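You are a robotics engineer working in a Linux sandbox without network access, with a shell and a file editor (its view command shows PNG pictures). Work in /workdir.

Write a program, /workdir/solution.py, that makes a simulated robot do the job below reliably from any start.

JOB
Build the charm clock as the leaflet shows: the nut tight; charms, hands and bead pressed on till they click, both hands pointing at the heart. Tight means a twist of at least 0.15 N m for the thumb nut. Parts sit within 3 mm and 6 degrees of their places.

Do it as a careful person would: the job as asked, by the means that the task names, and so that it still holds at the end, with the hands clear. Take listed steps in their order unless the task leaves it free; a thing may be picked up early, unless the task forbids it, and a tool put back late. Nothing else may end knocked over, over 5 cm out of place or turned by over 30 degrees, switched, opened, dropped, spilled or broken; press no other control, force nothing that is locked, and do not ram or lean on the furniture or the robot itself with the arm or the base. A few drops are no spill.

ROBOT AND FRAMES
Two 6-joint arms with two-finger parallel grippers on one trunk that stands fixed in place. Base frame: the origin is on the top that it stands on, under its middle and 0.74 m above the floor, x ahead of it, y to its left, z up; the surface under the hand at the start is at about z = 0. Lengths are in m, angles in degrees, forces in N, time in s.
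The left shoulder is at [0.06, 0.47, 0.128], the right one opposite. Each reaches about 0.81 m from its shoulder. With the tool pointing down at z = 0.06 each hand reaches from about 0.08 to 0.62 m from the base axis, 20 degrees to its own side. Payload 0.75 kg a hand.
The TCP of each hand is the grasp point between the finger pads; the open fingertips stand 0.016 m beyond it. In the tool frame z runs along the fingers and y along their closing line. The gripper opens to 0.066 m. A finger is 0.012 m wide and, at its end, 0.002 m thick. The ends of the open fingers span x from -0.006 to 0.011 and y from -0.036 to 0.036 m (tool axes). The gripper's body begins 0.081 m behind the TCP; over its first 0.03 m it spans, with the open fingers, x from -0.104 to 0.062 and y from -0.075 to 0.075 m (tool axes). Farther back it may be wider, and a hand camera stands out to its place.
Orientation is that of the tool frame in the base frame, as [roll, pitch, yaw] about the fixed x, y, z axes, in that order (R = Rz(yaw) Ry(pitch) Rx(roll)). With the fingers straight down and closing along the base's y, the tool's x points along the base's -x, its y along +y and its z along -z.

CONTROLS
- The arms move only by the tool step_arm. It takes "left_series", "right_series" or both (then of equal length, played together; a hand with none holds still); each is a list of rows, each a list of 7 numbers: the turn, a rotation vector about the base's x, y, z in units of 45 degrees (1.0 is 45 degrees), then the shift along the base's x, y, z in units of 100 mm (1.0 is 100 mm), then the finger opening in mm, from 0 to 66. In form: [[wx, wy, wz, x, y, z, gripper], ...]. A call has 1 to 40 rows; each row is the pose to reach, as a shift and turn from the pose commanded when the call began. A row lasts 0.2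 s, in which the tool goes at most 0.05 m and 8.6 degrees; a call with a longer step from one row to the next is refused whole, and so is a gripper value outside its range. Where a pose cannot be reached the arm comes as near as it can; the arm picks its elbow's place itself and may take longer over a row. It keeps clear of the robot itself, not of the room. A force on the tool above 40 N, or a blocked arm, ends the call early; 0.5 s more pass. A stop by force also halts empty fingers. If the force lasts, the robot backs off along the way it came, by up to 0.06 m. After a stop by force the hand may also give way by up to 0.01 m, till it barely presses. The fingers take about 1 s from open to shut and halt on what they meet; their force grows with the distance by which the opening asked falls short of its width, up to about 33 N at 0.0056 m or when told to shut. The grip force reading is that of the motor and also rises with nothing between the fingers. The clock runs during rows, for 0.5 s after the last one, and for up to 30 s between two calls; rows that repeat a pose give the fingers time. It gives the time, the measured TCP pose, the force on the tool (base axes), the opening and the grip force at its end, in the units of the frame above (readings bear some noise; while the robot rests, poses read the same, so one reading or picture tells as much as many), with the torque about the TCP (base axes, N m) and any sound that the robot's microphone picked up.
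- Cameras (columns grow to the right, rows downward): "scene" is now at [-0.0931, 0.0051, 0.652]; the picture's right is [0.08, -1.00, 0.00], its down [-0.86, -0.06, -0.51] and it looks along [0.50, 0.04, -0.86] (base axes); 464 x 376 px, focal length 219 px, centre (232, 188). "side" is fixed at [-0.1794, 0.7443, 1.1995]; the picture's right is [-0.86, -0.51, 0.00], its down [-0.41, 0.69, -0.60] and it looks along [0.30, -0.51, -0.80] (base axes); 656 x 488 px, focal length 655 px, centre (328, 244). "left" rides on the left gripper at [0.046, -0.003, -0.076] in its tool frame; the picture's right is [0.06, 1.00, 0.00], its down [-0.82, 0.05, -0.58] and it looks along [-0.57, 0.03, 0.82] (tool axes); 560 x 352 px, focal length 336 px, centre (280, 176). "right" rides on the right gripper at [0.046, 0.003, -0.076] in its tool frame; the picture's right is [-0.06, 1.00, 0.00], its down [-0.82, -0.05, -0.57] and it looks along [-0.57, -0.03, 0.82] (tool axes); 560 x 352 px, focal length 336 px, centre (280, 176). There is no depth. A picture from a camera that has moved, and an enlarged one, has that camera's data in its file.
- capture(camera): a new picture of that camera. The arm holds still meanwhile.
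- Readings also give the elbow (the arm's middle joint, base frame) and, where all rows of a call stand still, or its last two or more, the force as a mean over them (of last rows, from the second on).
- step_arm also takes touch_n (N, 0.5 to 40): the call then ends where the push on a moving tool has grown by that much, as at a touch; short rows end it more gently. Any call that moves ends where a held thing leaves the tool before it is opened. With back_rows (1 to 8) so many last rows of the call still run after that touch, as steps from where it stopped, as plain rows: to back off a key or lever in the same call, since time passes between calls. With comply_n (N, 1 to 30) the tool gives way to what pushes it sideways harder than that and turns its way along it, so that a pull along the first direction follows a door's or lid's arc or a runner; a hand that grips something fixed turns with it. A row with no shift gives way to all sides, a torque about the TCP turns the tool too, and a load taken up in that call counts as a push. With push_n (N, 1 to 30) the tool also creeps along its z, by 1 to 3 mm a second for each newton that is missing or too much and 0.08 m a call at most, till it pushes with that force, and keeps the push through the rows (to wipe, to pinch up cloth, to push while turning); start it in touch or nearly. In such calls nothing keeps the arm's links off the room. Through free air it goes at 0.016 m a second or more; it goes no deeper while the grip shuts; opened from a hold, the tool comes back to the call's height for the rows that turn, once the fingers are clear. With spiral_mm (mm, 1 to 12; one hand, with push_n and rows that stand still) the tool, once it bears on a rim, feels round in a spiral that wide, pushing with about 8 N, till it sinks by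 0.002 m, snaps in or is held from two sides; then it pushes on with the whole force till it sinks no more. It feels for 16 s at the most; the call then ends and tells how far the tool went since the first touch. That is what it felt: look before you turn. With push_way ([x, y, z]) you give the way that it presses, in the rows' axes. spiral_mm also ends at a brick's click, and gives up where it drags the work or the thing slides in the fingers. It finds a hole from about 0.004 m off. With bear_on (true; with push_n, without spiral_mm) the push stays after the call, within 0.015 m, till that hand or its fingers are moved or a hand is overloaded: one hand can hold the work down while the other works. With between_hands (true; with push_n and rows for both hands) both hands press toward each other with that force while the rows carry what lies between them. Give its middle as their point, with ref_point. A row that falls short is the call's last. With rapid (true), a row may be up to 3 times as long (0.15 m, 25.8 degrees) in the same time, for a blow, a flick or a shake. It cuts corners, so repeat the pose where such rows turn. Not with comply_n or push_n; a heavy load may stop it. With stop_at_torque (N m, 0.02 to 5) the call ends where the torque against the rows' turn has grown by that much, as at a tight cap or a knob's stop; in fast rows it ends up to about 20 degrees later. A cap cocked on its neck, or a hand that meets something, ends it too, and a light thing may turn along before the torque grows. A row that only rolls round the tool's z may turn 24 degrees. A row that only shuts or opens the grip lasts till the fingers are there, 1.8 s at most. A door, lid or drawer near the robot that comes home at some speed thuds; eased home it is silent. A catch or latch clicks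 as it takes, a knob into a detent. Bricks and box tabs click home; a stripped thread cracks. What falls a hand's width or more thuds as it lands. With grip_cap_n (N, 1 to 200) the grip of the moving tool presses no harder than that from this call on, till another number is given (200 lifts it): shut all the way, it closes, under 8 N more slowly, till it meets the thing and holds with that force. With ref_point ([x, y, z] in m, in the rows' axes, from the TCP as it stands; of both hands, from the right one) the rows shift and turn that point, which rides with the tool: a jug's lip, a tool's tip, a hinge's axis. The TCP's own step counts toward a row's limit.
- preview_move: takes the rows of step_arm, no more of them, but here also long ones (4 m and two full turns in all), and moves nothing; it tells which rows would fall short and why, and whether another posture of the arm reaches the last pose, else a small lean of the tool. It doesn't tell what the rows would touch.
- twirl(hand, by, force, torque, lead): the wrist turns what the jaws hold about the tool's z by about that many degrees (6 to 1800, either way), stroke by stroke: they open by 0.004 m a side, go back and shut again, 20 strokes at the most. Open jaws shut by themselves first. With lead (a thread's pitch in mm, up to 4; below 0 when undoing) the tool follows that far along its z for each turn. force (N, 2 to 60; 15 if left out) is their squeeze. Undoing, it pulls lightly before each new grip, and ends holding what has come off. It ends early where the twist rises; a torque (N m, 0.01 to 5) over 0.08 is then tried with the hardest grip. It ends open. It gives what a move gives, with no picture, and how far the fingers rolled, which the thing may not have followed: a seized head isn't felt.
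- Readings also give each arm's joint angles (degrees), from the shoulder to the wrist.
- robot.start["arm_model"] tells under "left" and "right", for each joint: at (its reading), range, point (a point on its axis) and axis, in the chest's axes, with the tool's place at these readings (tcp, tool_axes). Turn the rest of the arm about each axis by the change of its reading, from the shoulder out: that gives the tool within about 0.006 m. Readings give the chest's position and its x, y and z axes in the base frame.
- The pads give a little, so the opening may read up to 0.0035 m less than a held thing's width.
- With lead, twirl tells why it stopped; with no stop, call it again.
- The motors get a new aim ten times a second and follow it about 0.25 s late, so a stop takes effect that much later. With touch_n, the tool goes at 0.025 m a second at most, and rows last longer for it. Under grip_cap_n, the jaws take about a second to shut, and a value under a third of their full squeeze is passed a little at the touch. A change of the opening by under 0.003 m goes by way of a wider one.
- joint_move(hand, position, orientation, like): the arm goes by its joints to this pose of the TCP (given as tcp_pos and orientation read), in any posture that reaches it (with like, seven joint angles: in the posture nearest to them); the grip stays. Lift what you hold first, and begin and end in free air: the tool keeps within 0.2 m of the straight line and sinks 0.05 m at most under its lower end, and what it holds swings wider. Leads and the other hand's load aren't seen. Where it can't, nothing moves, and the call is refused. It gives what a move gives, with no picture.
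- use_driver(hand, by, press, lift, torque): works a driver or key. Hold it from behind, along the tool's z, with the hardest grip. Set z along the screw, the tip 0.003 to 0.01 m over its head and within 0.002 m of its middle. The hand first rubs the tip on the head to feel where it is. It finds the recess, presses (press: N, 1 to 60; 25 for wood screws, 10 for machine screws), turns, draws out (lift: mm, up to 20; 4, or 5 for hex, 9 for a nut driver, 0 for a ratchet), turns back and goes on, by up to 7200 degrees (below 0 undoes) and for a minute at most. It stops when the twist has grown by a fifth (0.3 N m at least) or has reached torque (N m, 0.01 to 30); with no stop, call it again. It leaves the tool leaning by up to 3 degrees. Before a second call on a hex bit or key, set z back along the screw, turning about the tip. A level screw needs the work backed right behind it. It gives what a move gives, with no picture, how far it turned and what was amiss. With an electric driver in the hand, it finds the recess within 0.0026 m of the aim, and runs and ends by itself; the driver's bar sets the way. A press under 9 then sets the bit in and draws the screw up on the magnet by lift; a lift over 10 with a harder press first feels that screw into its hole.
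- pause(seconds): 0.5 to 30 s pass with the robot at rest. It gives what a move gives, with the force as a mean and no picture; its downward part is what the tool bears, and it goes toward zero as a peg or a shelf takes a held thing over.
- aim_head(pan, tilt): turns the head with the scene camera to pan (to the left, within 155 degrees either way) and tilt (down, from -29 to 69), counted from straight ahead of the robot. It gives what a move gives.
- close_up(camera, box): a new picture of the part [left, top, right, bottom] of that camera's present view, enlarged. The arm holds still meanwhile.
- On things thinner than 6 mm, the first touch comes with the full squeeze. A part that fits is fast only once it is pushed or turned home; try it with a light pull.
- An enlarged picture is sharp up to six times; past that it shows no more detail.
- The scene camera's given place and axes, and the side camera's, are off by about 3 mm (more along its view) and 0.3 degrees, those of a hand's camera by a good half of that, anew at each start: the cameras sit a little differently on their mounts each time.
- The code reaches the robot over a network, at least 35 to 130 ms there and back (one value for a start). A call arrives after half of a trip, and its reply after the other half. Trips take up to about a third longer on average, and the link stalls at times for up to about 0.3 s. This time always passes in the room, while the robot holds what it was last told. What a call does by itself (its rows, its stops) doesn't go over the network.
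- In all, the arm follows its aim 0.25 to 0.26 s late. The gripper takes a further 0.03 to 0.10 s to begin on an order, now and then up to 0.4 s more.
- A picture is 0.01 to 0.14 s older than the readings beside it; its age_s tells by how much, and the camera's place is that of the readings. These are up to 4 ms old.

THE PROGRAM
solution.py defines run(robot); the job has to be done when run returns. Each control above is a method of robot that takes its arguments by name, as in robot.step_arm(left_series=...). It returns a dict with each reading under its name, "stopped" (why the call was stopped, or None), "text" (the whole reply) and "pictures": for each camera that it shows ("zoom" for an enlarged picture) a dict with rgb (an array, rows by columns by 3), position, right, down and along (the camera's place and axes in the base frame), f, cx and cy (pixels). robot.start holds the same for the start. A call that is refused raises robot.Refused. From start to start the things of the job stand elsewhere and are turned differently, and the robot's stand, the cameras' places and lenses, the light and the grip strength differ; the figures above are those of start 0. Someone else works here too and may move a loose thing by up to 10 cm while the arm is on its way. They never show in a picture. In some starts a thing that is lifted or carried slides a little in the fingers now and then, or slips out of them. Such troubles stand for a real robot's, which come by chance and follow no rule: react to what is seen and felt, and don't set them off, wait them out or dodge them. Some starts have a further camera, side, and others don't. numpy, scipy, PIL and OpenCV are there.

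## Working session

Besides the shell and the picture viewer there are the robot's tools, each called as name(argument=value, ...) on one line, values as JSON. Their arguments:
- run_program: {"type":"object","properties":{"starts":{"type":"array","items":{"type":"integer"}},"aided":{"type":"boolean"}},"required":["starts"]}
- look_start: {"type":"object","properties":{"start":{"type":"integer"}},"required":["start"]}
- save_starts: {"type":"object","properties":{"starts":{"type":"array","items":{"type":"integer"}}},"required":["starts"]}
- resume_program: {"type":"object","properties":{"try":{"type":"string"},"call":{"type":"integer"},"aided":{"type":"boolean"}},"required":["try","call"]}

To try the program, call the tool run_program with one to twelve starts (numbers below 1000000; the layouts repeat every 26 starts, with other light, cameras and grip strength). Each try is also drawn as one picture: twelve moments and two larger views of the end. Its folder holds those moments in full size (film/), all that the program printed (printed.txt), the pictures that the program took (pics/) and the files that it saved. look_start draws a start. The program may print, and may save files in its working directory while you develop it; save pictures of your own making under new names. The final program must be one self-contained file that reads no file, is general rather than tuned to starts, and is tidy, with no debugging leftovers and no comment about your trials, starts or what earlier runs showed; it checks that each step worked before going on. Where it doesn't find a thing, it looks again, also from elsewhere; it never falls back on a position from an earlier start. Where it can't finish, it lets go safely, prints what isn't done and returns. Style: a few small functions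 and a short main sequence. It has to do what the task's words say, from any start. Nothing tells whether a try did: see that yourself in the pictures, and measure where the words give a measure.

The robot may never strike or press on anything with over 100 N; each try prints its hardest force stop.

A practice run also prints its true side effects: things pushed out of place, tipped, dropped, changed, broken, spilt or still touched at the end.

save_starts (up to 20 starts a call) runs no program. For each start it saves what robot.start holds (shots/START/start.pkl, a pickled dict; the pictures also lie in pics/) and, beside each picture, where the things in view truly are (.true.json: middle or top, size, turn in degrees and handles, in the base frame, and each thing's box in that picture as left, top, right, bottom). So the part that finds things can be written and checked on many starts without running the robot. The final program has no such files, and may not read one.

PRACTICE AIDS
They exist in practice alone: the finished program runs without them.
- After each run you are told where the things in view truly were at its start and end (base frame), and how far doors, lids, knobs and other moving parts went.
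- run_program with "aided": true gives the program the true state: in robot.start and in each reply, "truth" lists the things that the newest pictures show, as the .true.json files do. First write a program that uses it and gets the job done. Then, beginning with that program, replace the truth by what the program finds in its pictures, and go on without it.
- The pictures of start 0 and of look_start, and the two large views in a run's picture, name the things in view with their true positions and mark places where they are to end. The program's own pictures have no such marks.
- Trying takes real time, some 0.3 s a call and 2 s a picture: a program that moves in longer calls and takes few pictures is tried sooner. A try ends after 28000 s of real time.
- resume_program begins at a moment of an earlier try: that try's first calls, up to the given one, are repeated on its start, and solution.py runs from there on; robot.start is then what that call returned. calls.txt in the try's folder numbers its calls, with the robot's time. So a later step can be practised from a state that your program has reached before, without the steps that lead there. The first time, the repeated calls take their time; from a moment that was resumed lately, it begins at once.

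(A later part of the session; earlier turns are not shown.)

```bash
cd /workdir && cat src/e_robot.py src/f_planning.py
```

```text
# ---------------------------------------------------------------- the robot

def pointing(heading, tilt=0.0):
    """The tool's axes with the fingers down, leaning out by tilt along heading."""
    return turn([0, 0, heading]) @ turn([0, -tilt, 0]) @ np.diag([-1.0, 1, -1])


def heading_of(T):
    return bearing(T[:2, 1]) - 90


class Link:
    """The robot, its newest readings, and how many parts have been heard to click on and not to pop off."""

    def __init__(self, robot):
        self.robot, self.clicks = robot, 0
        self.note(robot.start)

    def note(self, reply):
        self.now = reply
        self.tcp = {side: pose(Rotation.from_euler("xyz", reply[side + "_orientation"], degrees=True).as_matrix(),
                               reply[side + "_tcp_pos"]) for side in ("left", "right")}

    def call(self, control, **arguments):
        try:
            reply = getattr(self.robot, control)(**arguments)
        except self.robot.Refused as refusal:
            raise Trouble(f"{control} was refused: {refusal}") from None
        if "left_tcp_pos" in reply:
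            self.note(reply)
        heard = str(reply.get("heard"))
        self.clicks += heard.count("snap") - heard.count("pop")
        return reply

    def picture(self, camera):
        return self.call("capture", camera=camera)["pictures"][camera]

    def close_up(self, camera, whole, point, times):
        """An enlarged picture around that point of the whole view."""
        size = np.round(whole.size / times)
        corner = np.round(np.clip(whole.project(point) - size / 2, 0, whole.size - size))
        part = np.r_[corner, corner + size].astype(int).tolist()
        return self.call("close_up", camera=camera, box=part)["pictures"]["zoom"]


class Head:
    def __init__(self, link):
        self.link, self.pan = link, None

    def aim(self, pan=0):
        if pan != self.pan:
            self.link.call("aim_head", pan=pan, tilt=55)
        self.pan, self.whole = pan, View(self.link.picture("scene"))
        return self.whole

    def look(self, point, width, blockers=()):
        """A close view, about width across, of that point."""
        times = np.clip(self.whole.size[0] / (width * self.whole.scale(point)), 1, 6)
        return View(self.link.close_up("scene", self.whole, point, times), blockers=blockers)


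class Arm:
    """An arm. Its poses are the readings, corrected by what its camera has shown.

    load is the plan for the part in its fingers.
    taken and held are that part's first and present pose in the tool frame.
    """

    def __init__(self, link, side):
        self.link, self.side = link, side
        self.shoulder = np.array([0.06, 0.47 if side == "left" else -0.47, 0.128])
        self.home = pose(pointing(0), (0.33, self.shoulder[1], 0.28))
        self.lean, self.opening = np.zeros(3), 0.066
        self.mount, self.mount_error = None, np.zeros(3)
        self.load, self.taken, self.held, self.mishaps = None, None, None, []

    def distance(self, T):
        return norm(T[:2, 3] - self.shoulder[:2])

    def azimuth(self, T):
        return bearing(T[:3, 3] - 0.2 * T[:3, 2] - self.shoulder)

    def roll(self, T):
        return wrap(heading_of(T) - self.azimuth(T))

    def above(self, T, height):
        """T, raised. Beside the arm's own foot the way up slants outward, since the shoulder overhangs."""
        outward = (T[:3, 3] - self.shoulder) * [1, 1, 0] / self.distance(T)
        slant = np.interp(self.distance(T) - 0.55 * self.overhang, [0.1, 0.15, 0.19], [1, 0.6, 0])
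        return nudged(T, height * (UP + slant * outward))

    def leaned(self, T, sign=1):
        """The joints' errors mostly turn the tool within the plane of the arm."""
        return nudged(T, degrees=sign * turn([0, 0, self.azimuth(T)]) @ self.lean)

    @property
    def tool(self):
        return self.leaned(self.link.tcp[self.side])

    @property
    def width(self):
        return self.link.now[self.side + "_width"]

    @property
    def overhang(self):
        """How far the held part stands out from the fingers."""
        return OVERHANG.get(self.load and self.load.kind, 0)

    @property
    def push(self):
        return self.link.now[self.side + "_wrist_force"][2]

    @property
    def twist(self):
        return self.link.now[self.side + "_wrist_torque"][2]

    def way(self, start, goal, step, degrees):
        """Poses from start to goal, on which the wrist stays within its range."""
        spin = self.roll(goal) - self.roll(start) + wrap(self.azimuth(goal) - self.azimuth(start))
        shift, rest = gap(nudged(goal, degrees=-spin * UP), start)
        count = int(max(norm(shift) / step, (abs(spin) + norm(rest)) / degrees)) + 1
        shares = np.arange(1, count + 1) / count
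        return [nudged(nudged(start, shift * s, rest * s), degrees=spin * s * UP) for s in shares]

    def rows(self, start, path):
        """The path as steps from start. A turn goes on counting beyond 180 degrees."""
        rows, before = [], np.zeros(3)
        for T in path:
            shift, turned = gap(self.leaned(T, -1), self.leaned(start, -1))
            before = min((turned, turned * (1 - 360 / max(norm(turned), 1e-9))), key=lambda v: norm(v - before))
            rows.append([*(before / 45), *(shift * 10), self.opening / MM])
        return {self.side + "_series": rows}

    def move(self, *goals, opening=None, step=0.04, degrees=8, **options):
        """Goes straight from goal to goal. Tells whether it got there without a stop or a click."""
        self.opening = self.opening if opening is None else min(opening, 0.066)
        start, clicks, path = self.tool, self.link.clicks, []
        for here, goal in zip((start, *goals), goals):
            path += path[-1:] + self.way(here, goal, step, degrees)
        while path:
            count = next((k for k, T in enumerate(path) if k == 40 or norm(gap(T, start)[1]) > 170), len(path))
            if self.link.call("step_arm", **self.rows(start, path[:count]), **options)["stopped"]:
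                return False
            start, path = path[count - 1], path[count:]
        return self.link.clicks == clicks

    def rise(self, height):
        self.move(self.above(self.tool, height), step=0.015)

    def unload(self):
        """Takes the push off whatever the hand bears on."""
        for _ in range(5):
            if self.push > 4:
                self.rise((1 + 0.7 * self.push) * MM)

    def settle(self, goal, within=1.0 * MM, above=1.5 * MM, below=2.5 * MM, slant=2.0, tries=3):
        """Goes to goal from above. The joints stick, so it corrects by the readings, and turns no more than it must."""
        for _ in range(3):
            if gap(goal, self.tool)[0][2] > below:
                self.rise(gap(goal, self.tool)[0][2] + 12 * MM)
        for attempt in range(tries):
            shift, turned = gap(goal, self.tool)
            if attempt and norm(shift[:2]) < within and -shift[2] < above:
                return
            drop = max(-shift[2] if shift[2] > -5 * MM else -0.9 * shift[2] - above / 2, 0)
            turned *= drop > 10 * MM or norm(turned) > slant
            if not self.move(nudged(self.tool, np.r_[shift[:2], -drop], turned), step=0.015) or self.push > 5:
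                return

    def twirl(self, degrees, step=20, **options):
        """Rolls the wrist alone, clockwise from above. Tells whether it got there without a stop."""
        count = int(abs(degrees) / step) + 1
        turns = np.outer(np.arange(1, count + 1) * degrees / count / 45, self.link.tcp[self.side][:3, 2])
        rows = [[*turned, 0, 0, 0, self.opening / MM] for turned in turns]
        return not self.link.call("step_arm", **{self.side + "_series": rows}, **options)["stopped"]

    def grip(self, opening):
        self.move(self.tool, opening=opening)

    def feel_in(self, width=3):
        """Feels for the hole in a spiral that many mm wide, and presses home."""
        still = self.rows(self.tool, [self.tool] * 3)
        self.link.call("step_arm", **still, push_n=12, push_way=[0, 0, -1], spiral_mm=width)

    def release(self, wider=7 * MM):
        """Eases the push without pulling at the part, and opens a little."""
        self.load = None
        if self.push > 6:
            self.rise(0.4 * self.push * MM)
        if not self.opening:
            self.grip(max(self.width, 0.01) + wider)

    def let_go(self, wider=7 * MM):
        self.release(wider)
        self.rise(0.04)

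    def holding_at(self, T, height=0.0):
        """The tool's pose that takes the held part to T, or that far above it."""
        return self.above(T @ inv(self.held), height)

    def can_reach(self, *goals):
        """Asks the robot whether it gets through these poses without meeting itself."""
        path = [T for here, goal in zip((self.tool, *goals), goals) for T in self.way(here, goal, 0.3, 80)]
        return "short" not in self.link.call("preview_move", **self.rows(self.tool, path))["text"]

    def look(self, point=None, times=1):
        """What the hand camera sees; enlarged around a point, if one is given."""
        picture = self.link.close_up(self.side, self.seen, point, times) if times > 1 else self.link.picture(self.side)
        view = View(picture)
        if self.mount is None:
            self.mount = inv(self.link.tcp[self.side]) @ view.pose
        self.link.tcp[self.side] = view.pose @ inv(self.mount)
        view.pose = self.tool @ nudged(self.mount, self.mount_error)
        view.blockers = [(solid, self.tool) for solid in knuckles(self.width) + fingers(self.width)]
        if times == 1:
            self.seen = view
        return view

    def find_fingers(self):
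        """Learns from the outline of the fingers where the camera really sits."""
        view, model = self.look(), fingers(self.width)
        view.blockers = view.blockers[:2]
        T = slide(view, model, self.tool, 0.005)[0]
        T, share = fit(view, model, T, 0.003, [0.004, 0.004, 0.004, 0.05, 0.05, 0.05], self.tool)
        if share > 0.5:
            self.mount_error = self.mount_error - (inv(self.tool) @ T)[:3, 3]


# ---------------------------------------------------------------- choosing a grip

# For each kind: the headings at which the fingers hold it well, and the outline (mm) that they close on.
ANY, ACROSS_TIPS = range(0, 360, 15), range(0, 360, 36)
ALONG_BLADE = (0, 20, -20, 40, -40, 180, 160, -160, 140, -140)
GRIPS = {"dial": (ANY, disc(18)), "nut": (ANY, disc(11.5)), "bead": (ANY, disc(8)),
         "heart": ((0, 43, 90, 137, 180, 223, 270, 317), HEART), "star": (ACROSS_TIPS, STAR),
         "blue flower": (ACROSS_TIPS, FLOWER), "pink flower": (ACROSS_TIPS, FLOWER),
         "hour hand": (ALONG_BLADE, disc(8)), "minute hand": (ALONG_BLADE, disc(8))}
TILTS = (0, 10, 20, 28, -12, -22, -32)
OVERHANG = {"dial": 0.11, "hour hand": 0.05, "minute hand": 0.07}
HOPELESS, DETOUR = 100.0, 5.0


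def sides(kind, heading):
    """Where the fingers meet the part, along their closing line."""
    reach = GRIPS[kind][1] @ polar(MM, heading + 90)
    return reach.min(), reach.max()


def grip_on(kind, heading, tilt):
    """The tool's pose in the part's frame: the pads across its axis, the fingertips 3 mm above its foot."""
    R = pointing(heading, tilt)
    height = (6 if kind == "dial" else 0) + 3 + 5 * abs(R[2, 0]) - 3 * R[2, 2]
    pads = R[:, 1] * np.mean(sides(kind, heading)) + height * MM * UP
    return pose(R, pads - R @ [2 if kind == "nut" else 3, 0, 12.6] * MM)


def tumbled_grip(kind, pitch, edge, heading, tilt):
    """The same for a part pitched over that edge: the pads on its widest place, on the axis of its pitch."""
    R = turn([0, 0, edge]) @ turn([0, -pitch, 0]) @ pointing(heading, tilt)
    widest = 4.5 if kind == "star" else 2.5 if "flower" in kind else 0
    height = LOOKS[kind][2] - 5.5 - abs(tilt) / 15 if pitch > 90 else 10 if "hand" in kind else 5
    pads = np.r_[polar(-widest * MM, edge) + polar(np.mean(sides(kind, edge)), edge + 90), height * MM]
    return pose(R, pads - R @ PADS[:3, 3])


def gripper_points(opening):
    """Points on the fingers, the camera and the underside of the gripper's body, in the tool frame."""
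    wedges = np.array([finger.rings for finger in fingers(opening)])
    wedges = np.concatenate([wedges, (wedges + np.roll(wedges, 1, 2)) / 2], 2)
    share = np.linspace(0, 1, 13)[:, None, None, None] ** 1.5
    grids = [np.meshgrid(np.linspace(-0.104, 0.062, 12), np.linspace(-0.075, 0.075, 11), -0.081),
             np.meshgrid([0.05, 0.064], np.linspace(-0.025, 0.025, 6), -0.064)]
    return np.vstack([(wedges[:, 0] * share + wedges[:, 1] * (1 - share)).reshape(-1, 3),
                      *(np.stack(grid, -1).reshape(-1, 3) for grid in grids)])


def posts(kind, T):
    """Upright cylinders (x, y, radius, top) that enclose a part."""
    _, radius, height, _ = LOOKS[kind]
    found = [[*T[:2, 3], (15 if radius in range(11, 15) and kind != "nut" else radius) * MM, T[2, 3] + height * MM]]
    if "hand" in kind:
        found += [[*carry(T, [x, 0, 0])[:2], 6 * MM, T[2, 3] + 2.5 * MM]
                  for x in np.arange(0.014, MODELS[kind][0].rings[..., 0].max(), 0.008)]
    return found


def apart_from(obstacles, T):
    """The posts without those that a part at T stands for or sits on."""
    own = (norm(obstacles[:, :2] - T[:2, 3], axis=1) < 6 * MM) & (obstacles[:, 3] > T[2, 3] + MM)
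    return obstacles[~own]


def room(points, obstacles, leaflet):
    """The least distance from the points to the posts and to the leaflet."""
    beside = norm(points[:, None, :2] - obstacles[:, :2], axis=-1) - obstacles[:, 2]
    least = np.maximum(beside, points[:, None, 2] - obstacles[:, 3]).min()
    if leaflet is not None:
        x, y, z = carry(inv(leaflet), points).T
        least = min(least, np.maximum((z * LEAN - x) * 0.87, np.abs(y) - 0.215).min() - 0.008)
    return least


def strain(arm, T):
    """How near a pose takes the arm to the ends of its reach and of its wrist's range."""
    wrist = arm.leaned(T, -1)[:3, 2] * -0.2 + T[:3, 3] - arm.shoulder
    span = norm(wrist + 0.025 * UP)
    if span > 0.604 or norm(wrist[:2]) < 0.06:
        return HOPELESS + 100 * span
    along = wrist / norm(wrist)
    across = UP - along * along[2]
    forearm = wrist / 2 - across / norm(across) * np.sqrt(0.305 ** 2 - wrist @ wrist / 4)
    bend = np.degrees(np.arccos(forearm @ T[:3, 2] / norm(forearm)))
    hinge = np.cross(forearm, T[:3, 2])
    roll = max(abs(bearing([hinge @ T[:3, 1], hinge @ T[:3, 0]])), abs(arm.roll(T)))
    if bend > 120 or roll > 166:
        return HOPELESS
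    return sum(max(0, excess) ** 2 for excess in ((span - 0.55) / 0.018, (roll - 130) / 25, (bend - 105) / 10))


def awkwardness(arm, T, points, obstacles, leaflet):
    cost = strain(arm, T)
    if cost >= HOPELESS:
        return cost
    spare = room(carry(T, points), obstacles, leaflet)
    cost += 3 * sum(norm(shift[:2]) < 0.03 and norm(turned) < 15 for shift, turned in (gap(T, M) for M in arm.mishaps))
    return cost + (max(0, 9 * MM - spare) / (3 * MM)) ** 2 + (spare < 0) * 20 + (spare < -4 * MM) * HOPELESS


@dataclass
class Plan:
    cost: float
    arm: Arm
    kind: str
    part: np.ndarray
    goal: np.ndarray
    grip: np.ndarray
    spin: float
    shaky: bool = False

    @property
    def width(self):
        return np.ptp(sides(self.kind, heading_of(self.grip)))


def ranked(candidates):
    return sorted((plan for plan in candidates if plan.cost < HOPELESS), key=lambda plan: plan.cost)


def plans(arm, kind, part, goal, obstacles, leaflet):
    """The ways of taking the part to its goal with that arm; spin is a turn of the part that doesn't show."""
    headings, width = GRIPS[kind][0], np.ptp(sides(kind, GRIPS[kind][0][0]))
    spins = np.arange(0, 360, LOOKS[kind][3] or 15)
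    wide, narrow = gripper_points(width + 14 * MM), gripper_points(width + 5 * MM)
    at_part, at_goal = apart_from(obstacles, part), apart_from(obstacles, goal)
    for tilt in TILTS:
        putting = functools.cache(lambda h: awkwardness(arm, goal @ grip_on(kind, h, tilt), narrow, at_goal, leaflet))
        for heading in headings:
            grip = grip_on(kind, heading, tilt)
            taking = awkwardness(arm, part @ grip, wide, at_part, leaflet)
            if taking < HOPELESS:
                for spin in spins:
                    turning = abs(arm.roll(goal @ level(0, 0, 0, spin) @ grip) - arm.roll(part @ grip)) / 300
                    cost = taking + putting((heading + spin) % 360) + turning + (tilt / (14 if tilt > 0 else 10)) ** 2
                    yield Plan(cost, arm, kind, part, goal, grip, spin)
```

```bash
cd /workdir && cat dev/rig.py dev/t14.py; cat runs/053_start312/printed.txt | tail -20; ls runs/053_start312 runs/053_start334
```

```text
"""dev harness: logging, overlays, checkpoints"""
import sys,pickle,os,time,traceback,functools
import numpy as np, cv2
import clock as C
from base import Log
from an import overlay
np.set_printoptions(precision=1, suppress=True, linewidth=200, floatmode='fixed')
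R=None; T0=time.time(); fits=[]; OUT=None
def say(*a): print(f'[{R.n}|{R.last["t"]:.0f}s]',*a,file=OUT)
def P(T): return f'{T[:3,3]*1000} y{C.yaw_of(T):.1f} t{C.tilt_of(T):.1f}'
def flush():
    global fits
    if fits:
        v=fits[-1][0]; last={}
        for w,S,T,sh,n,pose in fits:
            if w is v: last[S[0].colour+str(len(S)>3)]=(S,v.pose@np.linalg.inv(pose)@T,sh,n)
        keep=v.blockers,v.mask; v.blockers=[b for b in v.blockers][:4]; v.mask=None
        im=overlay(v,[(S,T,(255,0,0) if len(S)>3 else (0,255,0)) for S,T,sh,n in last.values()],k=1.5)
        v.blockers,v.mask=keep
        cv2.putText(im,f'{fits[-1][4]} '+' '.join(f'{x[2]:.2f}' for x in last.values()),(4,20),0,0.7,(255,0,255),2)
        os.makedirs('ov',exist_ok=True); cv2.imwrite(f'ov/{fits[-1][4]:04d}.jpg',im[...,::-1])
    fits=[]
def hook(obj,name,after=None,before=None):
    f=getattr(obj,name)
    @functools.wraps(f)
    def g(*a,**k):
        if before: before(*a,**k)
        try: r=f(*a,**k)
        except C.Trouble as e:
            say('!!',name,e); raise
        except (ValueError,cv2.error):
            say('!!!! ARITHMETIC',name); traceback.print_exc(file=OUT); raise
        if after: after(r,*a,**k)
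        return r
    setattr(obj,name,g)
def setup(robot):
    global R,OUT
    R=Log(robot); OUT=open('out.txt','w',buffering=1)
    def onfit(r,view,S,*a,**k):
        views=[view]
        if fits and fits[-1][0] is not views[0]: flush()
        if R.log and R.log[-1][1] in('capture','close_up'): fits.append((views[0],S,r[0],r[1],R.n,views[0].pose.copy()))
    hook(C,'fit',onfit)
    st={}
    def bmove(arm,*g,**k): st['a']=arm.tool
    def onmove(r,arm,*g,**k):
        if not g: return
        n=arm.link.now; s,t=C.gap(g[-1],st['a']); s2,t2=C.gap(arm.tool,st['a'])
        ex=' '.join(str(n.get(k)) for k in ('heard','stopped',arm.side+' hand out of reach, approached as far as the arm can') if n.get(k))
        say(f'   {arm.side[0]} cmd{s*1000}{np.linalg.norm(t):.0f}° got{s2*1000} z{arm.tool[2,3]*1000:.1f} F{np.array(n[arm.side+"_wrist_force"])} Tz{arm.twist:.2f} w{arm.width*1000:.1f}',ex)
    hook(C.Arm,'move',onmove,bmove)
    hook(C.Arm,'twirl',lambda r,arm,a,**k:say(f'   twirl {a:.0f} roll {arm.roll(arm.tool):.1f} z{arm.tool[2,3]*1000:.1f} Fz{arm.push:.1f} Tz{arm.twist:.2f} w{arm.width*1000:.1f}','' if r else 'STOP',arm.link.now.get('heard') or ''))
    hook(C.Arm,'can_reach',lambda r,arm,*g:r or say('  preview',arm.side,g[-1][:3,3]*1000,f"{C.heading_of(g[-1]):.0f}",R.log[-1][3]['text'][25:110]))
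    hook(C,'sight',lambda r,v,kind,T,*a:say(' sight',kind,P(r),'d',C.gap(r,T)[0]*1000,f'share {fits[-1][3]:.2f}' if fits else ''))
    def bh(arm,*a): st['h']=arm.held
    hook(C,'see_held',lambda r,arm:say(' held',arm.load.kind,arm.held[:3,3]*1000,'d',C.gap(arm.held,st['h'])[0]*1000,C.gap(arm.held,st['h'])[1],f'share {fits[-1][3]:.2f}' if fits else '','SLID'*int(np.linalg.norm(C.gap(arm.held,st['h'])[0])>0.0025 or np.linalg.norm(C.gap(arm.held,st['h'])[1])>6)),bh)
    def bc(b,*a,**k): st['c']=b.clock
    hook(C.Bench,'see_clock',lambda r,b,arm,*a,**k:say(' clock',P(b.clock),'d',C.gap(b.clock,st['c'])[0]*1000,'lean',arm.lean,f'share {fits[-1][3]:.2f}' if fits else ''),bc)
    hook(C.Bench,'follow_clock',lambda r,b,*a,**k:say(' follow',P(b.clock),'d',C.gap(b.clock,st['c'])[0]*1000,f'share {fits[-1][3]:.2f}' if fits else ''),bc)
    hook(C.Bench,'find_clock',lambda r,b:say('find_clock',P(b.clock),'leaflet',None if b.leaflet is None else P(b.leaflet)))
    hook(C.Bench,'survey',lambda r,b,*a,**k:say('survey',{k:[(T[:2,3]*1000).round().astype(int).tolist() for T in v] for k,v in b.loose.items()}))
    hook(C.Arm,'find_fingers',lambda r,a:say('mount',a.side,a.mount_error*1000,f'share {fits[-1][3]:.2f}'))
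    hook(C,'pick_up',None,lambda b,p:say(f'PICK {p.kind} {p.arm.side} cost {p.cost:.1f} at {P(p.part)} heading {C.heading_of(p.part@p.grip):.0f} tilt {np.degrees(np.arcsin(p.grip[2,0])):.0f} spin {p.spin}'))
    def bl(arm,T,*a,**k): say(' lower from',C.gap(arm.holding_at(T),arm.tool)[0]*1000,C.gap(arm.holding_at(T),arm.tool)[1])
    hook(C,'lower',lambda r,arm,T,*a,**k:say(' lowered to',C.gap(arm.holding_at(T),arm.tool)[0]*1000,C.gap(arm.holding_at(T),arm.tool)[1],f'F{arm.push:.0f}'),bl)
    hook(C,'set_down',None,lambda b,arm,T:say('SET_DOWN',arm.load.kind,P(T)))
    hook(C,'pin_shows',lambda r,b,T:say('pin_shows',r,P(T)))
    hook(C,'stroke',lambda r,arm:say(f'stroke twist {r:.2f}'))
    hook(C,'take_stock',None,lambda b,*a:say('TAKE_STOCK clicks',b.link.clicks,'done',len(b.done)))
    def pre(b,step): say('STEP',step.name,f'real {time.time()-T0:.0f}s'); checkpoint(b,f'c{R.n}',quiet=True)
    for n in ('seat_dial','fasten_nut','press_fit'): hook(C,n,lambda r,b,step:say('DONE',step.name),pre)
    hook(C.Link,'call',lambda r,l,c,**k:(r.get('stopped') or r.get('heard') not in(None,'snap')) and c=='step_arm' and 'spiral_mm' not in k and 'torque grew' not in str(r.get('stopped')) and say('EVENT',r.get('heard'),r.get('stopped')))
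    seen=set()
    def tr(r,l,c,**k):
        for t in r.get('truth') or []:
            key=(t['name'],*np.round(np.array(t['centre'])*100),t['tilt']//10)
            if c=='close_up' and t['tilt']>12 and key not in seen and not any(a.load for a in st['b'].arms): seen.add(key); say('TILTED',t['name'],t['centre'],t['tilt'])
    hook(C.Link,'call',tr)
    hook(C.Bench,'park',None,lambda b,*a:st.__setitem__('b',b))
    def dump(view,model,near,reach,r):
        os.makedirs('mc',exist_ok=True)
        pickle.dump(dict(rgb=(view.rgb*255).round().astype(np.uint8),pose=view.pose,f=view.f,centre=view.centre,blockers=[(s.rings,s.convex,T) for s,T in view.blockers],done=[C.STEPS.index(s) for s in st['b'].done],near=near,reach=reach,result=r),open(f'mc/{R.n:04d}.pkl','wb'))
    hook(C,'match_clock',lambda r,*a:(r[1]<0.85 and say(f' match {r[1]:.2f}'),dump(*a,r)))
    return R
def checkpoint(b,name,quiet=False):
    r=b.link.robot; b.link.robot=None; keep=b.link.now,b.done
    b.link.now={k:v for k,v in b.link.now.items() if k!='pictures'}; b.done=[C.STEPS.index(s) for s in b.done]
    views=[v for v in (getattr(b.head,'whole',None),*(getattr(a,'seen',None) for a in b.arms)) if v is not None]
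    store=[(v,v.rgb,v.maps,v.mask) for v in views]
    for v in views: v.maps={}; v.mask=None; v.rgb=None
    os.makedirs('ck',exist_ok=True); pickle.dump(b,open(f'ck/{name}.pkl','wb')); b.link.robot=r; b.link.now,b.done=keep
    for v,*x in store[::-1]: v.rgb,v.maps,v.mask=x
    if not quiet: say('CHECKPOINT',name,'call',R.n,f'real {time.time()-T0:.0f}s')
def restore(path):
    b=pickle.load(open(path,'rb')); b.link.robot=R; b.done=[C.STEPS[i] for i in b.done]
    b.link.call('pause',seconds=0.5); return b
def truth(cam,*names,near=None):
    for t in R.capture(camera=cam).get('truth',[]):
        if t['name'] in names or near is not None and np.linalg.norm(np.array(t['centre'][:2])-near[:2])<0.015: say('  TRUTH',t['name'],np.array(t['centre'])*1000,t['yaw'],t['tilt'])
def guarded(f):
    def run(robot):
        setup(robot)
        try: f(R)
        except Exception: traceback.print_exc(file=OUT); traceback.print_exc(limit=-2,file=sys.stdout)
        flush(); R.save(); say(f'END real {time.time()-T0:.0f}s')
    return run
_setup=setup
def setup(robot):
    r=_setup(robot)
    hook(C.Arm,"feel_in",lambda r,arm,*a:say('SPIRAL',arm.link.now.get('heard'),str(arm.link.now.get('stopped'))[30:90]))
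    def rel(r,arm,*a): say(' release',f'roll {arm.roll(arm.tool):.1f}')
    hook(C.Arm,'release',rel)
    def aimed(r,b,arm,kind,place,aim):
        import types; plan=types.SimpleNamespace(kind=kind)
        v,S,T=fits[-1][:3]; ts=R.log[-1][3].get('truth') or []
        c=[t['yaw'] for t in ts if t['name'] in('clock case','clock dial')][:1]
        tt=[round(C.wrap(t['yaw']-c[0],C.LOOKS[plan.kind][3])) for t in ts if c and np.linalg.norm(np.array(t['centre'][:2])-T[:2,3])<0.03 and t['name'].split()[0] in plan.kind]
        say('AIMED',plan.kind,f'{C.yaw_of(C.inv(b.clock@place)@T):.1f} share {fits[-1][3]:.2f} aim {aim:.1f} true',tt)
    hook(C,'see_aim',aimed)
    pl={}
    def bp(b,arm,place): pl.update(n=R.n,c=b.link.clicks); pl['f']=[]
    hook(C,'fit',lambda r,*a,**k:pl.get('f') is not None and pl['f'].append(r[1]))
    hook(C,'try_pull',lambda r,b,arm,place:R.n>pl['n'] and say('PULL',arm.load.kind,'fast' if b.link.clicks>pl['c'] else 'loose',np.round(pl['f'][-4:],2).tolist()),bp)
    def insp(r,b,kind,T):
        ts=[t for t in R.log[-1][3].get('truth') or [] if np.linalg.norm(np.array(t['centre'][:2])-r[:2,3])<0.035]
        say('INSPECT',kind,P(r),[(t['name'],t['yaw'],t['tilt']) for t in ts])
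    hook(C,'inspect',insp)
    def hil(r,kind,*ss):
        if len(ss)<2: return
        views=[s[0] for s in ss]; place=[s[1] for s in ss]
        os.makedirs('hl',exist_ok=True); say(f' lies {r[1]:.2f}',P(r[0]))
        pickle.dump(dict(kind=kind,place=place,truth=R.log[-1][3].get('truth'),views=[dict(rgb=(v.rgb*255).round().astype(np.uint8),pose=v.pose,f=v.f,centre=v.centre,blockers=[(s.rings,s.convex,T) for s,T in v.blockers]) for v in views]),open(f'hl/{R.n:04d}_{len(os.listdir("hl"))}.pkl','wb'))
    hook(C,'how_it_lies',hil)
    hook(C,'look_in_place',lambda r,b,step:step.kind!='dial' and (b.nut_started if step.kind=='nut' else len(b.loose.get(step.kind,[]))==1) and say('INPLACE?',step.name))
    return r
from rig import *
import rig
@guarded
def run(robot):
    C.STEPS[:]=[C.STEPS[i] for i in (0,1,2,3,6,7,10,14,15,16)]
    rng=np.random.default_rng(int(abs(robot.start['left_tcp_pos'][0])*1e4))
    deaf={k:1 for k in ('heart','star','blue flower','hour hand','minute hand','bead') if rng.random()<0.75}
    phantom={'pink flower':1}; cur={}
    class Deaf:
        start=robot.start; Refused=robot.Refused
        def __getattr__(s,n):
            def f(**k):
                r=getattr(robot,n)(**k)
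                if r.get('heard')=='snap' and deaf.pop(cur.get('k'),0): say('UNHEARD',cur['k']); r=dict(r,heard=None)
                return r
            return f
    f=C.press_home; tested=set()
    def g(bench,arm,place):
        clicked=bench.clicked
        cur['k']=arm.load.kind
        if cur['k'] not in tested:
            tested.add(cur['k']); arm.unload(); C.line_up(bench,arm,place)
            for _ in range(9):
                if C.above_seat(bench,arm,place)>0.005 and arm.push<6 and not clicked():
                    s=C.gap(arm.holding_at(bench.clock@place),arm.tool)[0]; arm.move(C.nudged(arm.tool,np.r_[s[:2]*0.6,-0.003]))
            say('EXPECT LOOSE',cur['k'],f'{C.above_seat(bench,arm,place)*1000:.1f}',clicked())
            if phantom.pop(cur['k'],0): bench.link.clicks-=1; say('PHANTOM POP')
        return f(bench,arm,place)
    C.press_home=g
    C.run(Deaf())
dial: the dial slipped out
pink flower at 2: the pink flower slipped out
hour hand: another part popped off
bead: the bead did not click
bead: the bead has turned between the fingers
bead: the bead has turned between the fingers
bead: the arm was stopped
bead: the arm was stopped
bead: the arm was stopped
bead: the arm was stopped
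bead: the arm was stopped
bead: the arm was stopped
bead: the arm was stopped
Not done: bead
runs/053_start312:
calls.txt
ck
film
film.png
hl
log.pkl
mc
out.txt
ov
pics
printed.txt
solution.py

runs/053_start334:
calls.txt
ck
film
film.png
hl
log.pkl
mc
out.txt
ov
pics
printed.txt
solution.py
```

```bash
cd /workdir && awk '/STEP bead/{p=1} p' runs/053_start312/out.txt | cut -c1-170 | grep -v "^\[[0-9|s]*\]    [lr] cmd" | head -90
```

```text
[668|695s] STEP bead real 998s
[671|700s] PICK bead right cost 3.9 at [ 476.8 -146.6    0.0] y-10.9 t0.0 heading -266 tilt -10 spin 15
[673|705s]  sight bead [ 468.4 -138.4   -3.2] y-10.9 t0.4 d [-8.4  8.2 -3.2] share 0.98
[675|706s]  sight bead [ 469.1 -140.2    0.6] y-10.9 t0.2 d [ 0.7 -1.8  3.8] share 0.93
[679|708s]  sight bead [ 469.2 -140.0    0.5] y-10.9 t0.3 d [ 0.1  0.2 -0.1] share 0.97
[683|713s]  held bead [ 3.3 -0.2 19.4] d [-0.7 -0.2 -0.1] [-0.0  0.1  0.0] share 1.00 
[683|713s]  clock [319.1  -2.0   5.6] y4.6 t0.0 d [-3.1 -2.2  4.9] lean [-2.1  1.4  0.0] share 0.99
[688|716s]  held bead [ 3.4 -0.3 19.2] d [ 0.1 -0.0 -0.2] [ 0.0  0.0 -0.0] share 1.00 
[688|716s]  follow [319.3  -1.6   5.5] y4.5 t0.0 d [ 0.2  0.4 -0.2] share 0.98
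[694|720s]  held bead [ 3.3 -0.3 19.4] d [-0.1  0.0  0.2] [-0.0 -0.1  0.0] share 0.98 
[694|720s]  follow [319.6  -1.8   5.6] y4.5 t0.0 d [ 0.3 -0.2  0.1] share 0.99
[699|723s]  held bead [ 3.4 -0.3 19.2] d [ 0.1 -0.0 -0.2] [ 0.0  0.0 -0.0] share 1.00 
[699|723s]  follow [319.5  -1.4   5.7] y4.5 t0.0 d [-0.1  0.4  0.1] share 0.98
[705|727s]  held bead [ 3.4 -0.3 19.2] d [-0.0  0.0 -0.0] [ 0.0 -0.0 -0.0] share 1.00 
[705|727s]  follow [319.5  -1.5   5.7] y4.5 t0.0 d [ 0.1 -0.1 -0.0] share 0.98
[708|730s] EXPECT LOOSE bead 3.6 False
[713|733s] PULL bead loose [0.99, 0.06, 0.06, 0.06]
[716|735s]  held bead [ 3.3 -0.2 19.5] d [-0.1  0.0  0.3] [-0.1  0.1  0.0] share 1.00 
[716|735s]  clock [319.4  -2.1   6.0] y4.7 t0.0 d [-0.2 -0.7  0.3] lean [-2.1  1.4  0.0] share 0.99
[721|738s]  held bead [ 3.4 -0.3 19.3] d [ 0.1 -0.0 -0.2] [ 0.1 -0.1 -0.0] share 1.00 
[721|738s]  follow [319.7  -1.5   5.4] y4.5 t0.0 d [ 0.4  0.7 -0.6] share 1.00
[721|738s]  lower from [  1.0   1.3 -12.9] [-0.2  0.3 -0.2]
[728|744s]  lowered to [-1.2 -1.2 -3.9] [-1.4  0.9 -0.3] F8
[729|755s] SPIRAL None  it sank and bears again, or is held from two sides; the com
[729|755s]  lower from [-5.4  8.4  6.1] [-3.1  1.3  0.3]
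[730|756s]  lowered to [-5.6  7.9  6.0] [-3.2  1.2  0.7] F3
[733|757s] PULL bead loose [0.95, 0.06, 0.05, 0.06]
[736|759s]  held bead [-1.3 -0.6 23.5] d [-4.7 -0.4  4.3] [ 0.0 -0.3 -0.0] share 1.00 SLID
[736|759s]  clock [319.3  -1.3   6.0] y4.6 t0.0 d [-0.5  0.2  0.5] lean [-2.0  1.3  0.0] share 1.00
[740|762s]  held bead [-1.0 -0.6 23.0] d [ 0.3  0.0 -0.5] [-0.1  0.0  0.0] share 0.88 
[740|762s]  follow [319.8  -0.8   5.7] y4.5 t0.0 d [ 0.5  0.5 -0.3] share 0.99
[743|763s]  held bead [-1.2 -0.6 23.3] d [-0.1 -0.0  0.3] [ 0.1  0.1 -0.0] share 1.00 
[743|763s]  follow [319.4  -0.8   5.5] y4.4 t0.0 d [-0.4 -0.0 -0.2] share 0.98
[743|763s]  lower from [ -1.0   1.4 -11.3] [ 0.0 -0.0 -0.2]
[749|769s]  lowered to [-0.2  0.3  5.5] [0.1 0.0 0.1] F11
[750|780s] SPIRAL None  it sank and bears again, or is held from two sides; the com
[750|780s]  lower from [ 2.7  8.8 11.1] [-1.5  0.6  0.4]
[751|780s]  lowered to [ 0.3  5.9 10.3] [-1.7  0.6  0.5] F1
[755|782s] PULL bead loose [0.94, 0.05, 0.06, 0.06]
[758|785s]  held bead [-0.9 -0.6 22.4] d [ 0.3  0.1 -0.8] [-0.0 -0.1 -0.0] share 0.80 
[758|785s]  clock [313.8  -3.8   6.0] y5.3 t0.0 d [-5.6 -3.0  0.5] lean [-2.0  1.3  0.0] share 0.99
[763|788s]  held bead [-1.0 -0.6 22.8] d [-0.1 -0.0  0.3] [0.0 0.1 0.0] share 0.89 
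[763|788s]  follow [314.4  -2.8   5.5] y5.0 t0.0 d [ 0.6  1.0 -0.5] share 0.98
[769|792s]  held bead [-1.3 -0.5 23.4] d [-0.3  0.1  0.6] [-0.1 -0.1  0.0] share 1.00 
[769|792s]  follow [314.0  -2.8   5.6] y5.0 t0.0 d [-0.4  0.0  0.0] share 0.98
[773|794s]  held bead [-0.6 -0.6 21.9] d [ 0.7 -0.0 -1.5] [-0.0  0.1 -0.0] share 0.70 
[773|794s]  follow [314.1  -2.8   5.6] y4.9 t0.0 d [ 0.1 -0.1 -0.0] share 0.98
[778|797s]  held bead [-0.6 -0.5 21.9] d [-0.0  0.0  0.0] [ 0.0 -0.1  0.0] share 0.70 
[778|797s]  follow [314.2  -2.9   5.4] y4.9 t0.0 d [ 0.1 -0.0 -0.1] share 0.97
[778|797s]  lower from [ -0.2  -0.9 -10.3] [ 0.0 -0.1 -0.4]
[784|803s]  lowered to [-0.1  0.0  3.4] [-0.2  0.1 -0.4] F9
[785|819s] SPIRAL None  it sank and bears again, or is held from two sides; the com
[785|819s]  lower from [ 0.2 10.6 15.8] [-0.3  0.6  0.2]
[786|820s]  lowered to [-3.2  8.4 17.3] [-0.2  0.6  0.5] F1
[786|820s] !! press_fit the bead did not click
[786|820s] TAKE_STOCK clicks 7 done 9
[789|825s] find_clock [315.8  -4.6   0.0] y4.8 t0.0 leaflet [535.0 -40.0   0.0] y-2.0 t0.0
[796|825s] survey {}
[796|825s] SET_DOWN bead [ 450.0 -150.0    0.0] y-60.0 t0.0
[797|833s]  lower from [ -3.3  -2.4 -28.4] [-0.3  0.0  0.4]
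[806|840s]  lowered to [0.2 0.3 1.5] [-0.4  0.3  0.3] F12
[808|842s]  release roll 5.6
[811|846s] INPLACE? bead
[811|846s] STEP bead real 1273s
[817|854s]  lies 0.93 [ 449.2 -150.5   -1.5] y-131.7 t0.6
[817|854s] INSPECT bead [ 449.2 -150.5    0.1] y-131.7 t0.6 []
[819|854s] PICK bead right cost 3.9 at [ 449.2 -150.5    0.1] y-131.7 t0.0 heading 3 tilt -10 spin 240
[821|858s]  sight bead [ 448.3 -151.2   -0.3] y-131.7 t0.7 d [-0.9 -0.7 -0.4] share 1.00
[823|859s]  sight bead [ 448.1 -151.1   -0.3] y-131.7 t1.7 d [-0.2  0.1 -0.0] share 1.00
[826|861s]  sight bead [ 448.6 -151.2   -0.0] y-131.7 t2.5 d [ 0.4 -0.1  0.3] share 1.00
[831|867s]  held bead [ 1.2 -0.3 19.9] d [-2.7 -0.3  1.0] [-0.1 -0.0  0.0] share 1.00 SLID
[831|867s]  clock [313.3  -2.3   3.6] y5.0 t0.0 d [-2.6  2.3  3.6] lean [-2.3  1.0  0.0] share 0.98
[835|869s]  held bead [ 1.3 -0.2 19.8] d [ 0.1  0.1 -0.1] [-0.0 -0.0  0.0] share 1.00 
[835|869s]  follow [313.4  -2.0   3.8] y4.9 t0.0 d [0.1 0.3 0.1] share 0.95
[835|869s]  lower from [  0.4   1.4 -10.7] [-0.2 -0.0 -0.1]
[839|873s]  lowered to [ 0.5 -1.6 -3.8] [-1.0  0.2 -0.3] F11
[840|890s] SPIRAL None 
[840|890s]  lower from [-1.5 -5.3 -2.8] [-1.2  0.3  0.1]
[843|892s]  lowered to [-3.2 -6.3 -0.3] [-1.8  1.0 -0.4] F14
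[848|895s] PULL bead loose [0.95, 0.12, 0.12, 0.11]
[851|897s] !! see_held the bead has turned between the fingers
[851|897s] !! press_fit the bead has turned between the fingers
[851|897s] TAKE_STOCK clicks 7 done 9
[851|897s] SET_DOWN bead [ 450.0 -150.0    0.0] y-90.0 t0.0
[852|901s]  lower from [ -1.3  -0.8 -39.4] [-2.2 -0.1 -0.9]
[863|910s]  lowered to [-1.4 -1.8 -7.1] [-2.8  0.5 -1.0] F9
[865|912s]  release roll 10.4
[869|916s] find_clock [315.7  -4.9   0.0] y4.8 t0.0 leaflet [535.0 -40.0   0.0] y-2.0 t0.0
[870|916s] STEP bead real 1392s
[878|916s] survey {'bead': [[450, -151]]}
```

```bash
cd /workdir && awk '/^\[870\|/{p=1} p' runs/053_start312/out.txt | cut -c1-190 | grep -v "^\[[0-9|s]*\]    [lr] cmd" | head -70; awk '/^\[721\|/{p=1} /^\[733\|/{p=0} p' runs/053_start312/out.txt | cut -c1-150; cat dev/show.py
```

```text
[870|916s] STEP bead real 1392s
[878|916s] survey {'bead': [[450, -151]]}
[884|929s]  lies 0.94 [ 444.8 -145.8   -0.8] y71.2 t0.4
[884|929s] INSPECT bead [ 444.8 -145.8    0.0] y71.2 t0.4 []
[886|929s] PICK bead right cost 3.9 at [ 444.8 -145.8    0.0] y71.2 t0.0 heading 71 tilt -10 spin 90
[888|935s]  sight bead [ 445.0 -144.6   -0.9] y71.2 t0.5 d [ 0.3  1.1 -0.9] share 0.93
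[890|936s]  sight bead [ 445.0 -144.9    0.5] y71.2 t1.1 d [-0.0 -0.3  1.4] share 1.00
[894|939s]  sight bead [ 445.2 -144.9    0.9] y71.2 t1.7 d [ 0.2 -0.0  0.4] share 0.95
[899|943s]  sight bead [ 444.9 -145.1    0.4] y71.2 t1.4 d [ 0.5  1.8 -3.4] share 0.96
[903|948s]  held bead [ 2.4 -0.3 21.5] d [-2.7 -0.3  1.3] [ 0.0 -0.3  0.0] share 1.00 SLID
[903|948s]  clock [313.8  -1.8   5.6] y4.9 t0.0 d [-1.9  3.1  5.6] lean [-2.1  1.2  0.0] share 0.95
[908|951s]  held bead [ 2.4 -0.3 21.4] d [ 0.0 -0.0 -0.0] [ 0.1  0.1 -0.0] share 1.00 
[908|951s]  follow [314.4  -1.6   5.6] y4.7 t0.0 d [0.6 0.2 0.0] share 0.92
[914|955s]  held bead [ 2.3 -0.3 21.5] d [-0.0  0.0  0.0] [-0.1 -0.0  0.0] share 1.00 
[914|955s]  follow [313.9  -1.8   5.7] y4.7 t0.0 d [-0.5 -0.2  0.1] share 0.95
[918|957s]  held bead [ 2.4 -0.3 21.4] d [ 0.1 -0.0 -0.1] [ 0.0  0.1 -0.0] share 1.00 
[918|957s]  follow [314.1  -1.8   5.6] y4.7 t0.0 d [ 0.2 -0.0 -0.1] share 0.93
[918|957s]  lower from [ 0.0  1.4 -7.4] [ 0.1 -0.0 -0.0]
[922|960s]  lowered to [-0.9 -1.6 -3.7] [-0.7  0.4 -0.0] F11
[923|962s] UNHEARD bead
[923|962s] SPIRAL None  it sank and bears again, or is held from two sides; the com
[923|962s]  lower from [ 0.5 -1.3  0.8] [-0.9  0.5 -0.1]
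[927|965s]  lowered to [ 0.5 -1.3  1.0] [-1.8  1.0 -0.0] F14
[930|968s] EVENT pop None
[932|968s] PULL bead loose [0.94, 0.09, 0.09, 0.09]
[935|970s]  held bead [ 2.2 -0.2 21.5] d [-0.2  0.1  0.1] [-0.2  0.0  0.0] share 1.00 
[935|970s]  clock [313.0  -3.1   5.8] y5.0 t0.0 d [-1.0 -1.3  0.3] lean [-2.1  1.2  0.0] share 0.95
[940|974s]  held bead [ 2.3 -0.2 21.3] d [ 0.1  0.0 -0.1] [ 0.0 -0.0  0.0] share 1.00 
[940|974s]  follow [313.8  -2.8   5.7] y4.9 t0.0 d [ 0.7  0.3 -0.1] share 0.94
[945|976s]  held bead [ 2.3 -0.2 21.3] d [-0.0  0.0  0.0] [-0.0  0.0  0.0] share 1.00 
[945|976s]  follow [313.5  -2.9   5.7] y4.8 t0.0 d [-0.3 -0.1 -0.1] share 0.94
[945|976s]  lower from [ -0.8   1.3 -13.3] [ 0.0 -0.0 -0.1]
[951|982s]  lowered to [-1.0 -0.5 -3.9] [-1.1  0.4  0.1] F7
[952|988s] SPIRAL None  it sank and bears again, or is held from two sides; the com
[952|988s]  lower from [-1.8  7.2  1.4] [-2.1  0.6 -0.2]
[958|993s]  lowered to [-5.6  1.3  4.4] [-3.1  1.3  0.1] F17
[963|996s] PULL bead loose [0.93, 0.07, 0.07, 0.07]
[966|998s]  held bead [-0.6 -0.7 24.3] d [-2.9 -0.6  3.0] [ 0.1 -0.2 -0.0] share 1.00 SLID
[966|998s]  clock [314.2   0.1   5.7] y5.1 t0.0 d [0.7 3.0 0.1] lean [-2.1  1.2  0.0] share 0.95
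[970|1001s] !! see_held the bead has turned between the fingers
[970|1001s] !! press_fit the bead has turned between the fingers
[970|1001s] TAKE_STOCK clicks 7 done 9
[970|1001s] SET_DOWN bead [ 425.0 -200.0    0.0] y120.0 t0.0
[971|1007s] EVENT None stopped in row 27 (right hand): the force on the tool passed its limit at 49 N (the readings are from after the stop); the commanded pose is now the measured one
[971|1007s] !! set_down the arm was stopped
[971|1007s] !! take_stock the arm was stopped
[971|1007s] TAKE_STOCK clicks 7 done 9
[971|1007s] SET_DOWN bead [ 425.0 -200.0    0.0] y120.0 t0.0
[972|1011s] EVENT None stopped in row 14 (right hand): the force on the tool passed its limit at 54 N (the readings are from after the stop); the commanded pose is now the measured one
[972|1011s] !! set_down the arm was stopped
[972|1011s] !! take_stock the arm was stopped
[972|1011s] TAKE_STOCK clicks 7 done 9
[973|1012s] SET_DOWN bead [ 425.0 -200.0    0.0] y120.0 t0.0
[974|1016s] EVENT None stopped in row 17 (right hand): the force on the tool passed its limit at 49 N (the readings are from after the stop); the commanded pose is now the measured one
[974|1016s] !! set_down the arm was stopped
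[974|1016s] !! take_stock the arm was stopped
[974|1016s] TAKE_STOCK clicks 7 done 9
[974|1016s] SET_DOWN bead [ 425.0 -200.0    0.0] y120.0 t0.0
[975|1019s] EVENT None stopped in row 14 (right hand): the force on the tool passed its limit at 55 N (the readings are from after the stop); the commanded pose is now the measured one
[975|1019s] !! set_down the arm was stopped
[975|1019s] !! take_stock the arm was stopped
[975|1019s] TAKE_STOCK clicks 7 done 9
[976|1020s] SET_DOWN bead [ 425.0 -200.0    0.0] y120.0 t0.0
[977|1024s] EVENT None stopped in row 17 (right hand): the force on the tool passed its limit at 40 N (the readings are from after the stop); the commanded pose is now the measured one
[977|1024s] !! set_down the arm was stopped
[977|1024s] !! take_stock the arm was stopped
[977|1024s] TAKE_STOCK clicks 7 done 9
[977|1024s] SET_DOWN bead [ 425.0 -200.0    0.0] y120.0 t0.0
[978|1027s] EVENT None stopped in row 14 (right hand): the force on the tool passed its limit at 46 N (the readings are from after the stop); the commanded pose is now the measured one
[978|1027s] !! set_down the arm was stopped
[721|738s]  held bead [ 3.4 -0.3 19.3] d [ 0.1 -0.0 -0.2] [ 0.1 -0.1 -0.0] share 1.00 
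[721|738s]  follow [319.7  -1.5   5.4] y4.5 t0.0 d [ 0.4  0.7 -0.6] share 1.00
[721|738s]  lower from [  1.0   1.3 -12.9] [-0.2  0.3 -0.2]
[722|739s]    r cmd[ 0.6  0.8 -3.5]0° got[-0.7  0.7 -0.4] z104.4 F[2.2 5.1 0.7] Tz0.02 w15.1 
[723|740s]    r cmd[ 1.0  0.4 -3.5]0° got[ 0.3  0.9 -1.8] z102.6 F[2.0 3.8 0.7] Tz0.02 w15.1 
[724|741s]    r cmd[ 0.8 -0.2 -3.5]0° got[ 0.1 -0.5 -3.0] z99.6 F[1.2 3.6 0.5] Tz0.02 w15.1 
[725|742s]    r cmd[ 0.8  0.1 -3.5]0° got[ 1.2 -0.4  0.0] z99.6 F[ 0.5 -0.6  0.0] Tz0.02 w15.1 
[726|742s]    r cmd[ 0.0  0.4 -3.5]0° got[ 1.2  0.7 -1.1] z98.5 F[2.2 2.0 0.7] Tz0.02 w15.1 
[727|743s]    r cmd[-0.7 -0.1 -3.5]0° got[-0.1  0.4 -2.4] z96.1 F[1.0 2.7 6.4] Tz0.03 w15.1 
[728|744s]    r cmd[ 0.0  0.0 -3.5]0° got[ 0.2  0.7 -0.2] z95.9 F[1.6 2.2 7.9] Tz0.07 w15.1 
[728|744s]  lowered to [-1.2 -1.2 -3.9] [-1.4  0.9 -0.3] F8
[729|755s] SPIRAL None  it sank and bears again, or is held from two sides; the com
[729|755s]  lower from [-5.4  8.4  6.1] [-3.1  1.3  0.3]
[730|756s]    r cmd[-3.3  5.0 -3.5]0° got[0.2 0.5 0.1] z86.0 F[-1.8 -5.8  2.7] Tz0.04 w14.3 
[730|756s]  lowered to [-5.6  7.9  6.0] [-3.2  1.2  0.7] F3
[732|757s]    r cmd[ 0.0  0.0 13.0]0° got[-2.7  5.0  8.9] z95.1 F[-2.1 -3.0  0.4] Tz0.02 w14.3 
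import sys; sys.path.insert(0,'/workdir')
from dev.an2 import *
# show.py cols size RUN:call[:x,y,z[:mm]] ...
cols,size=int(sys.argv[1]),int(sys.argv[2]); ims=[]; cache={}
for a in sys.argv[3:]:
    r,n,*rest=a.split(':'); P=cache.setdefault(r,None) or pics('/workdir/runs/'+r); cache[r]=P
    n=max(k for k in P if k<=int(n)); im=cv2.imread(P[n][0]['file'])
    if rest:
        v=view(P,n); p=np.array([float(x) for x in rest[0].split(',')])/1000; u=v.project(p); h=(float(rest[1]) if len(rest)>1 else 40)/1000*v.scale(p)
        k=size/(2*h); im=cv2.warpAffine(im,np.array([[k,0,size/2-k*u[0]],[0,k,size/2-k*u[1]]]),(size,size),flags=cv2.INTER_CUBIC)
    else: im=cv2.resize(im,(size,size*im.shape[0]//im.shape[1]),interpolation=cv2.INTER_AREA); im=cv2.copyMakeBorder(im,0,max(0,int(size*0.82)-im.shape[0]),0,0,0)[:int(size*0.82)]
    cv2.putText(im,f'{r[-3:]}:{n}',(3,14),0,0.5,(255,0,255),1); ims.append(im)
H=max(i.shape[0] for i in ims); ims=[cv2.copyMakeBorder(i,0,H-i.shape[0],0,0,0) for i in ims]
ims+=[0*ims[0]]*(-len(ims)%cols)
cv2.imwrite('/workdir/m.png',np.vstack([np.hstack(ims[i:i+cols]) for i in range(0,len(ims),cols)]))
```

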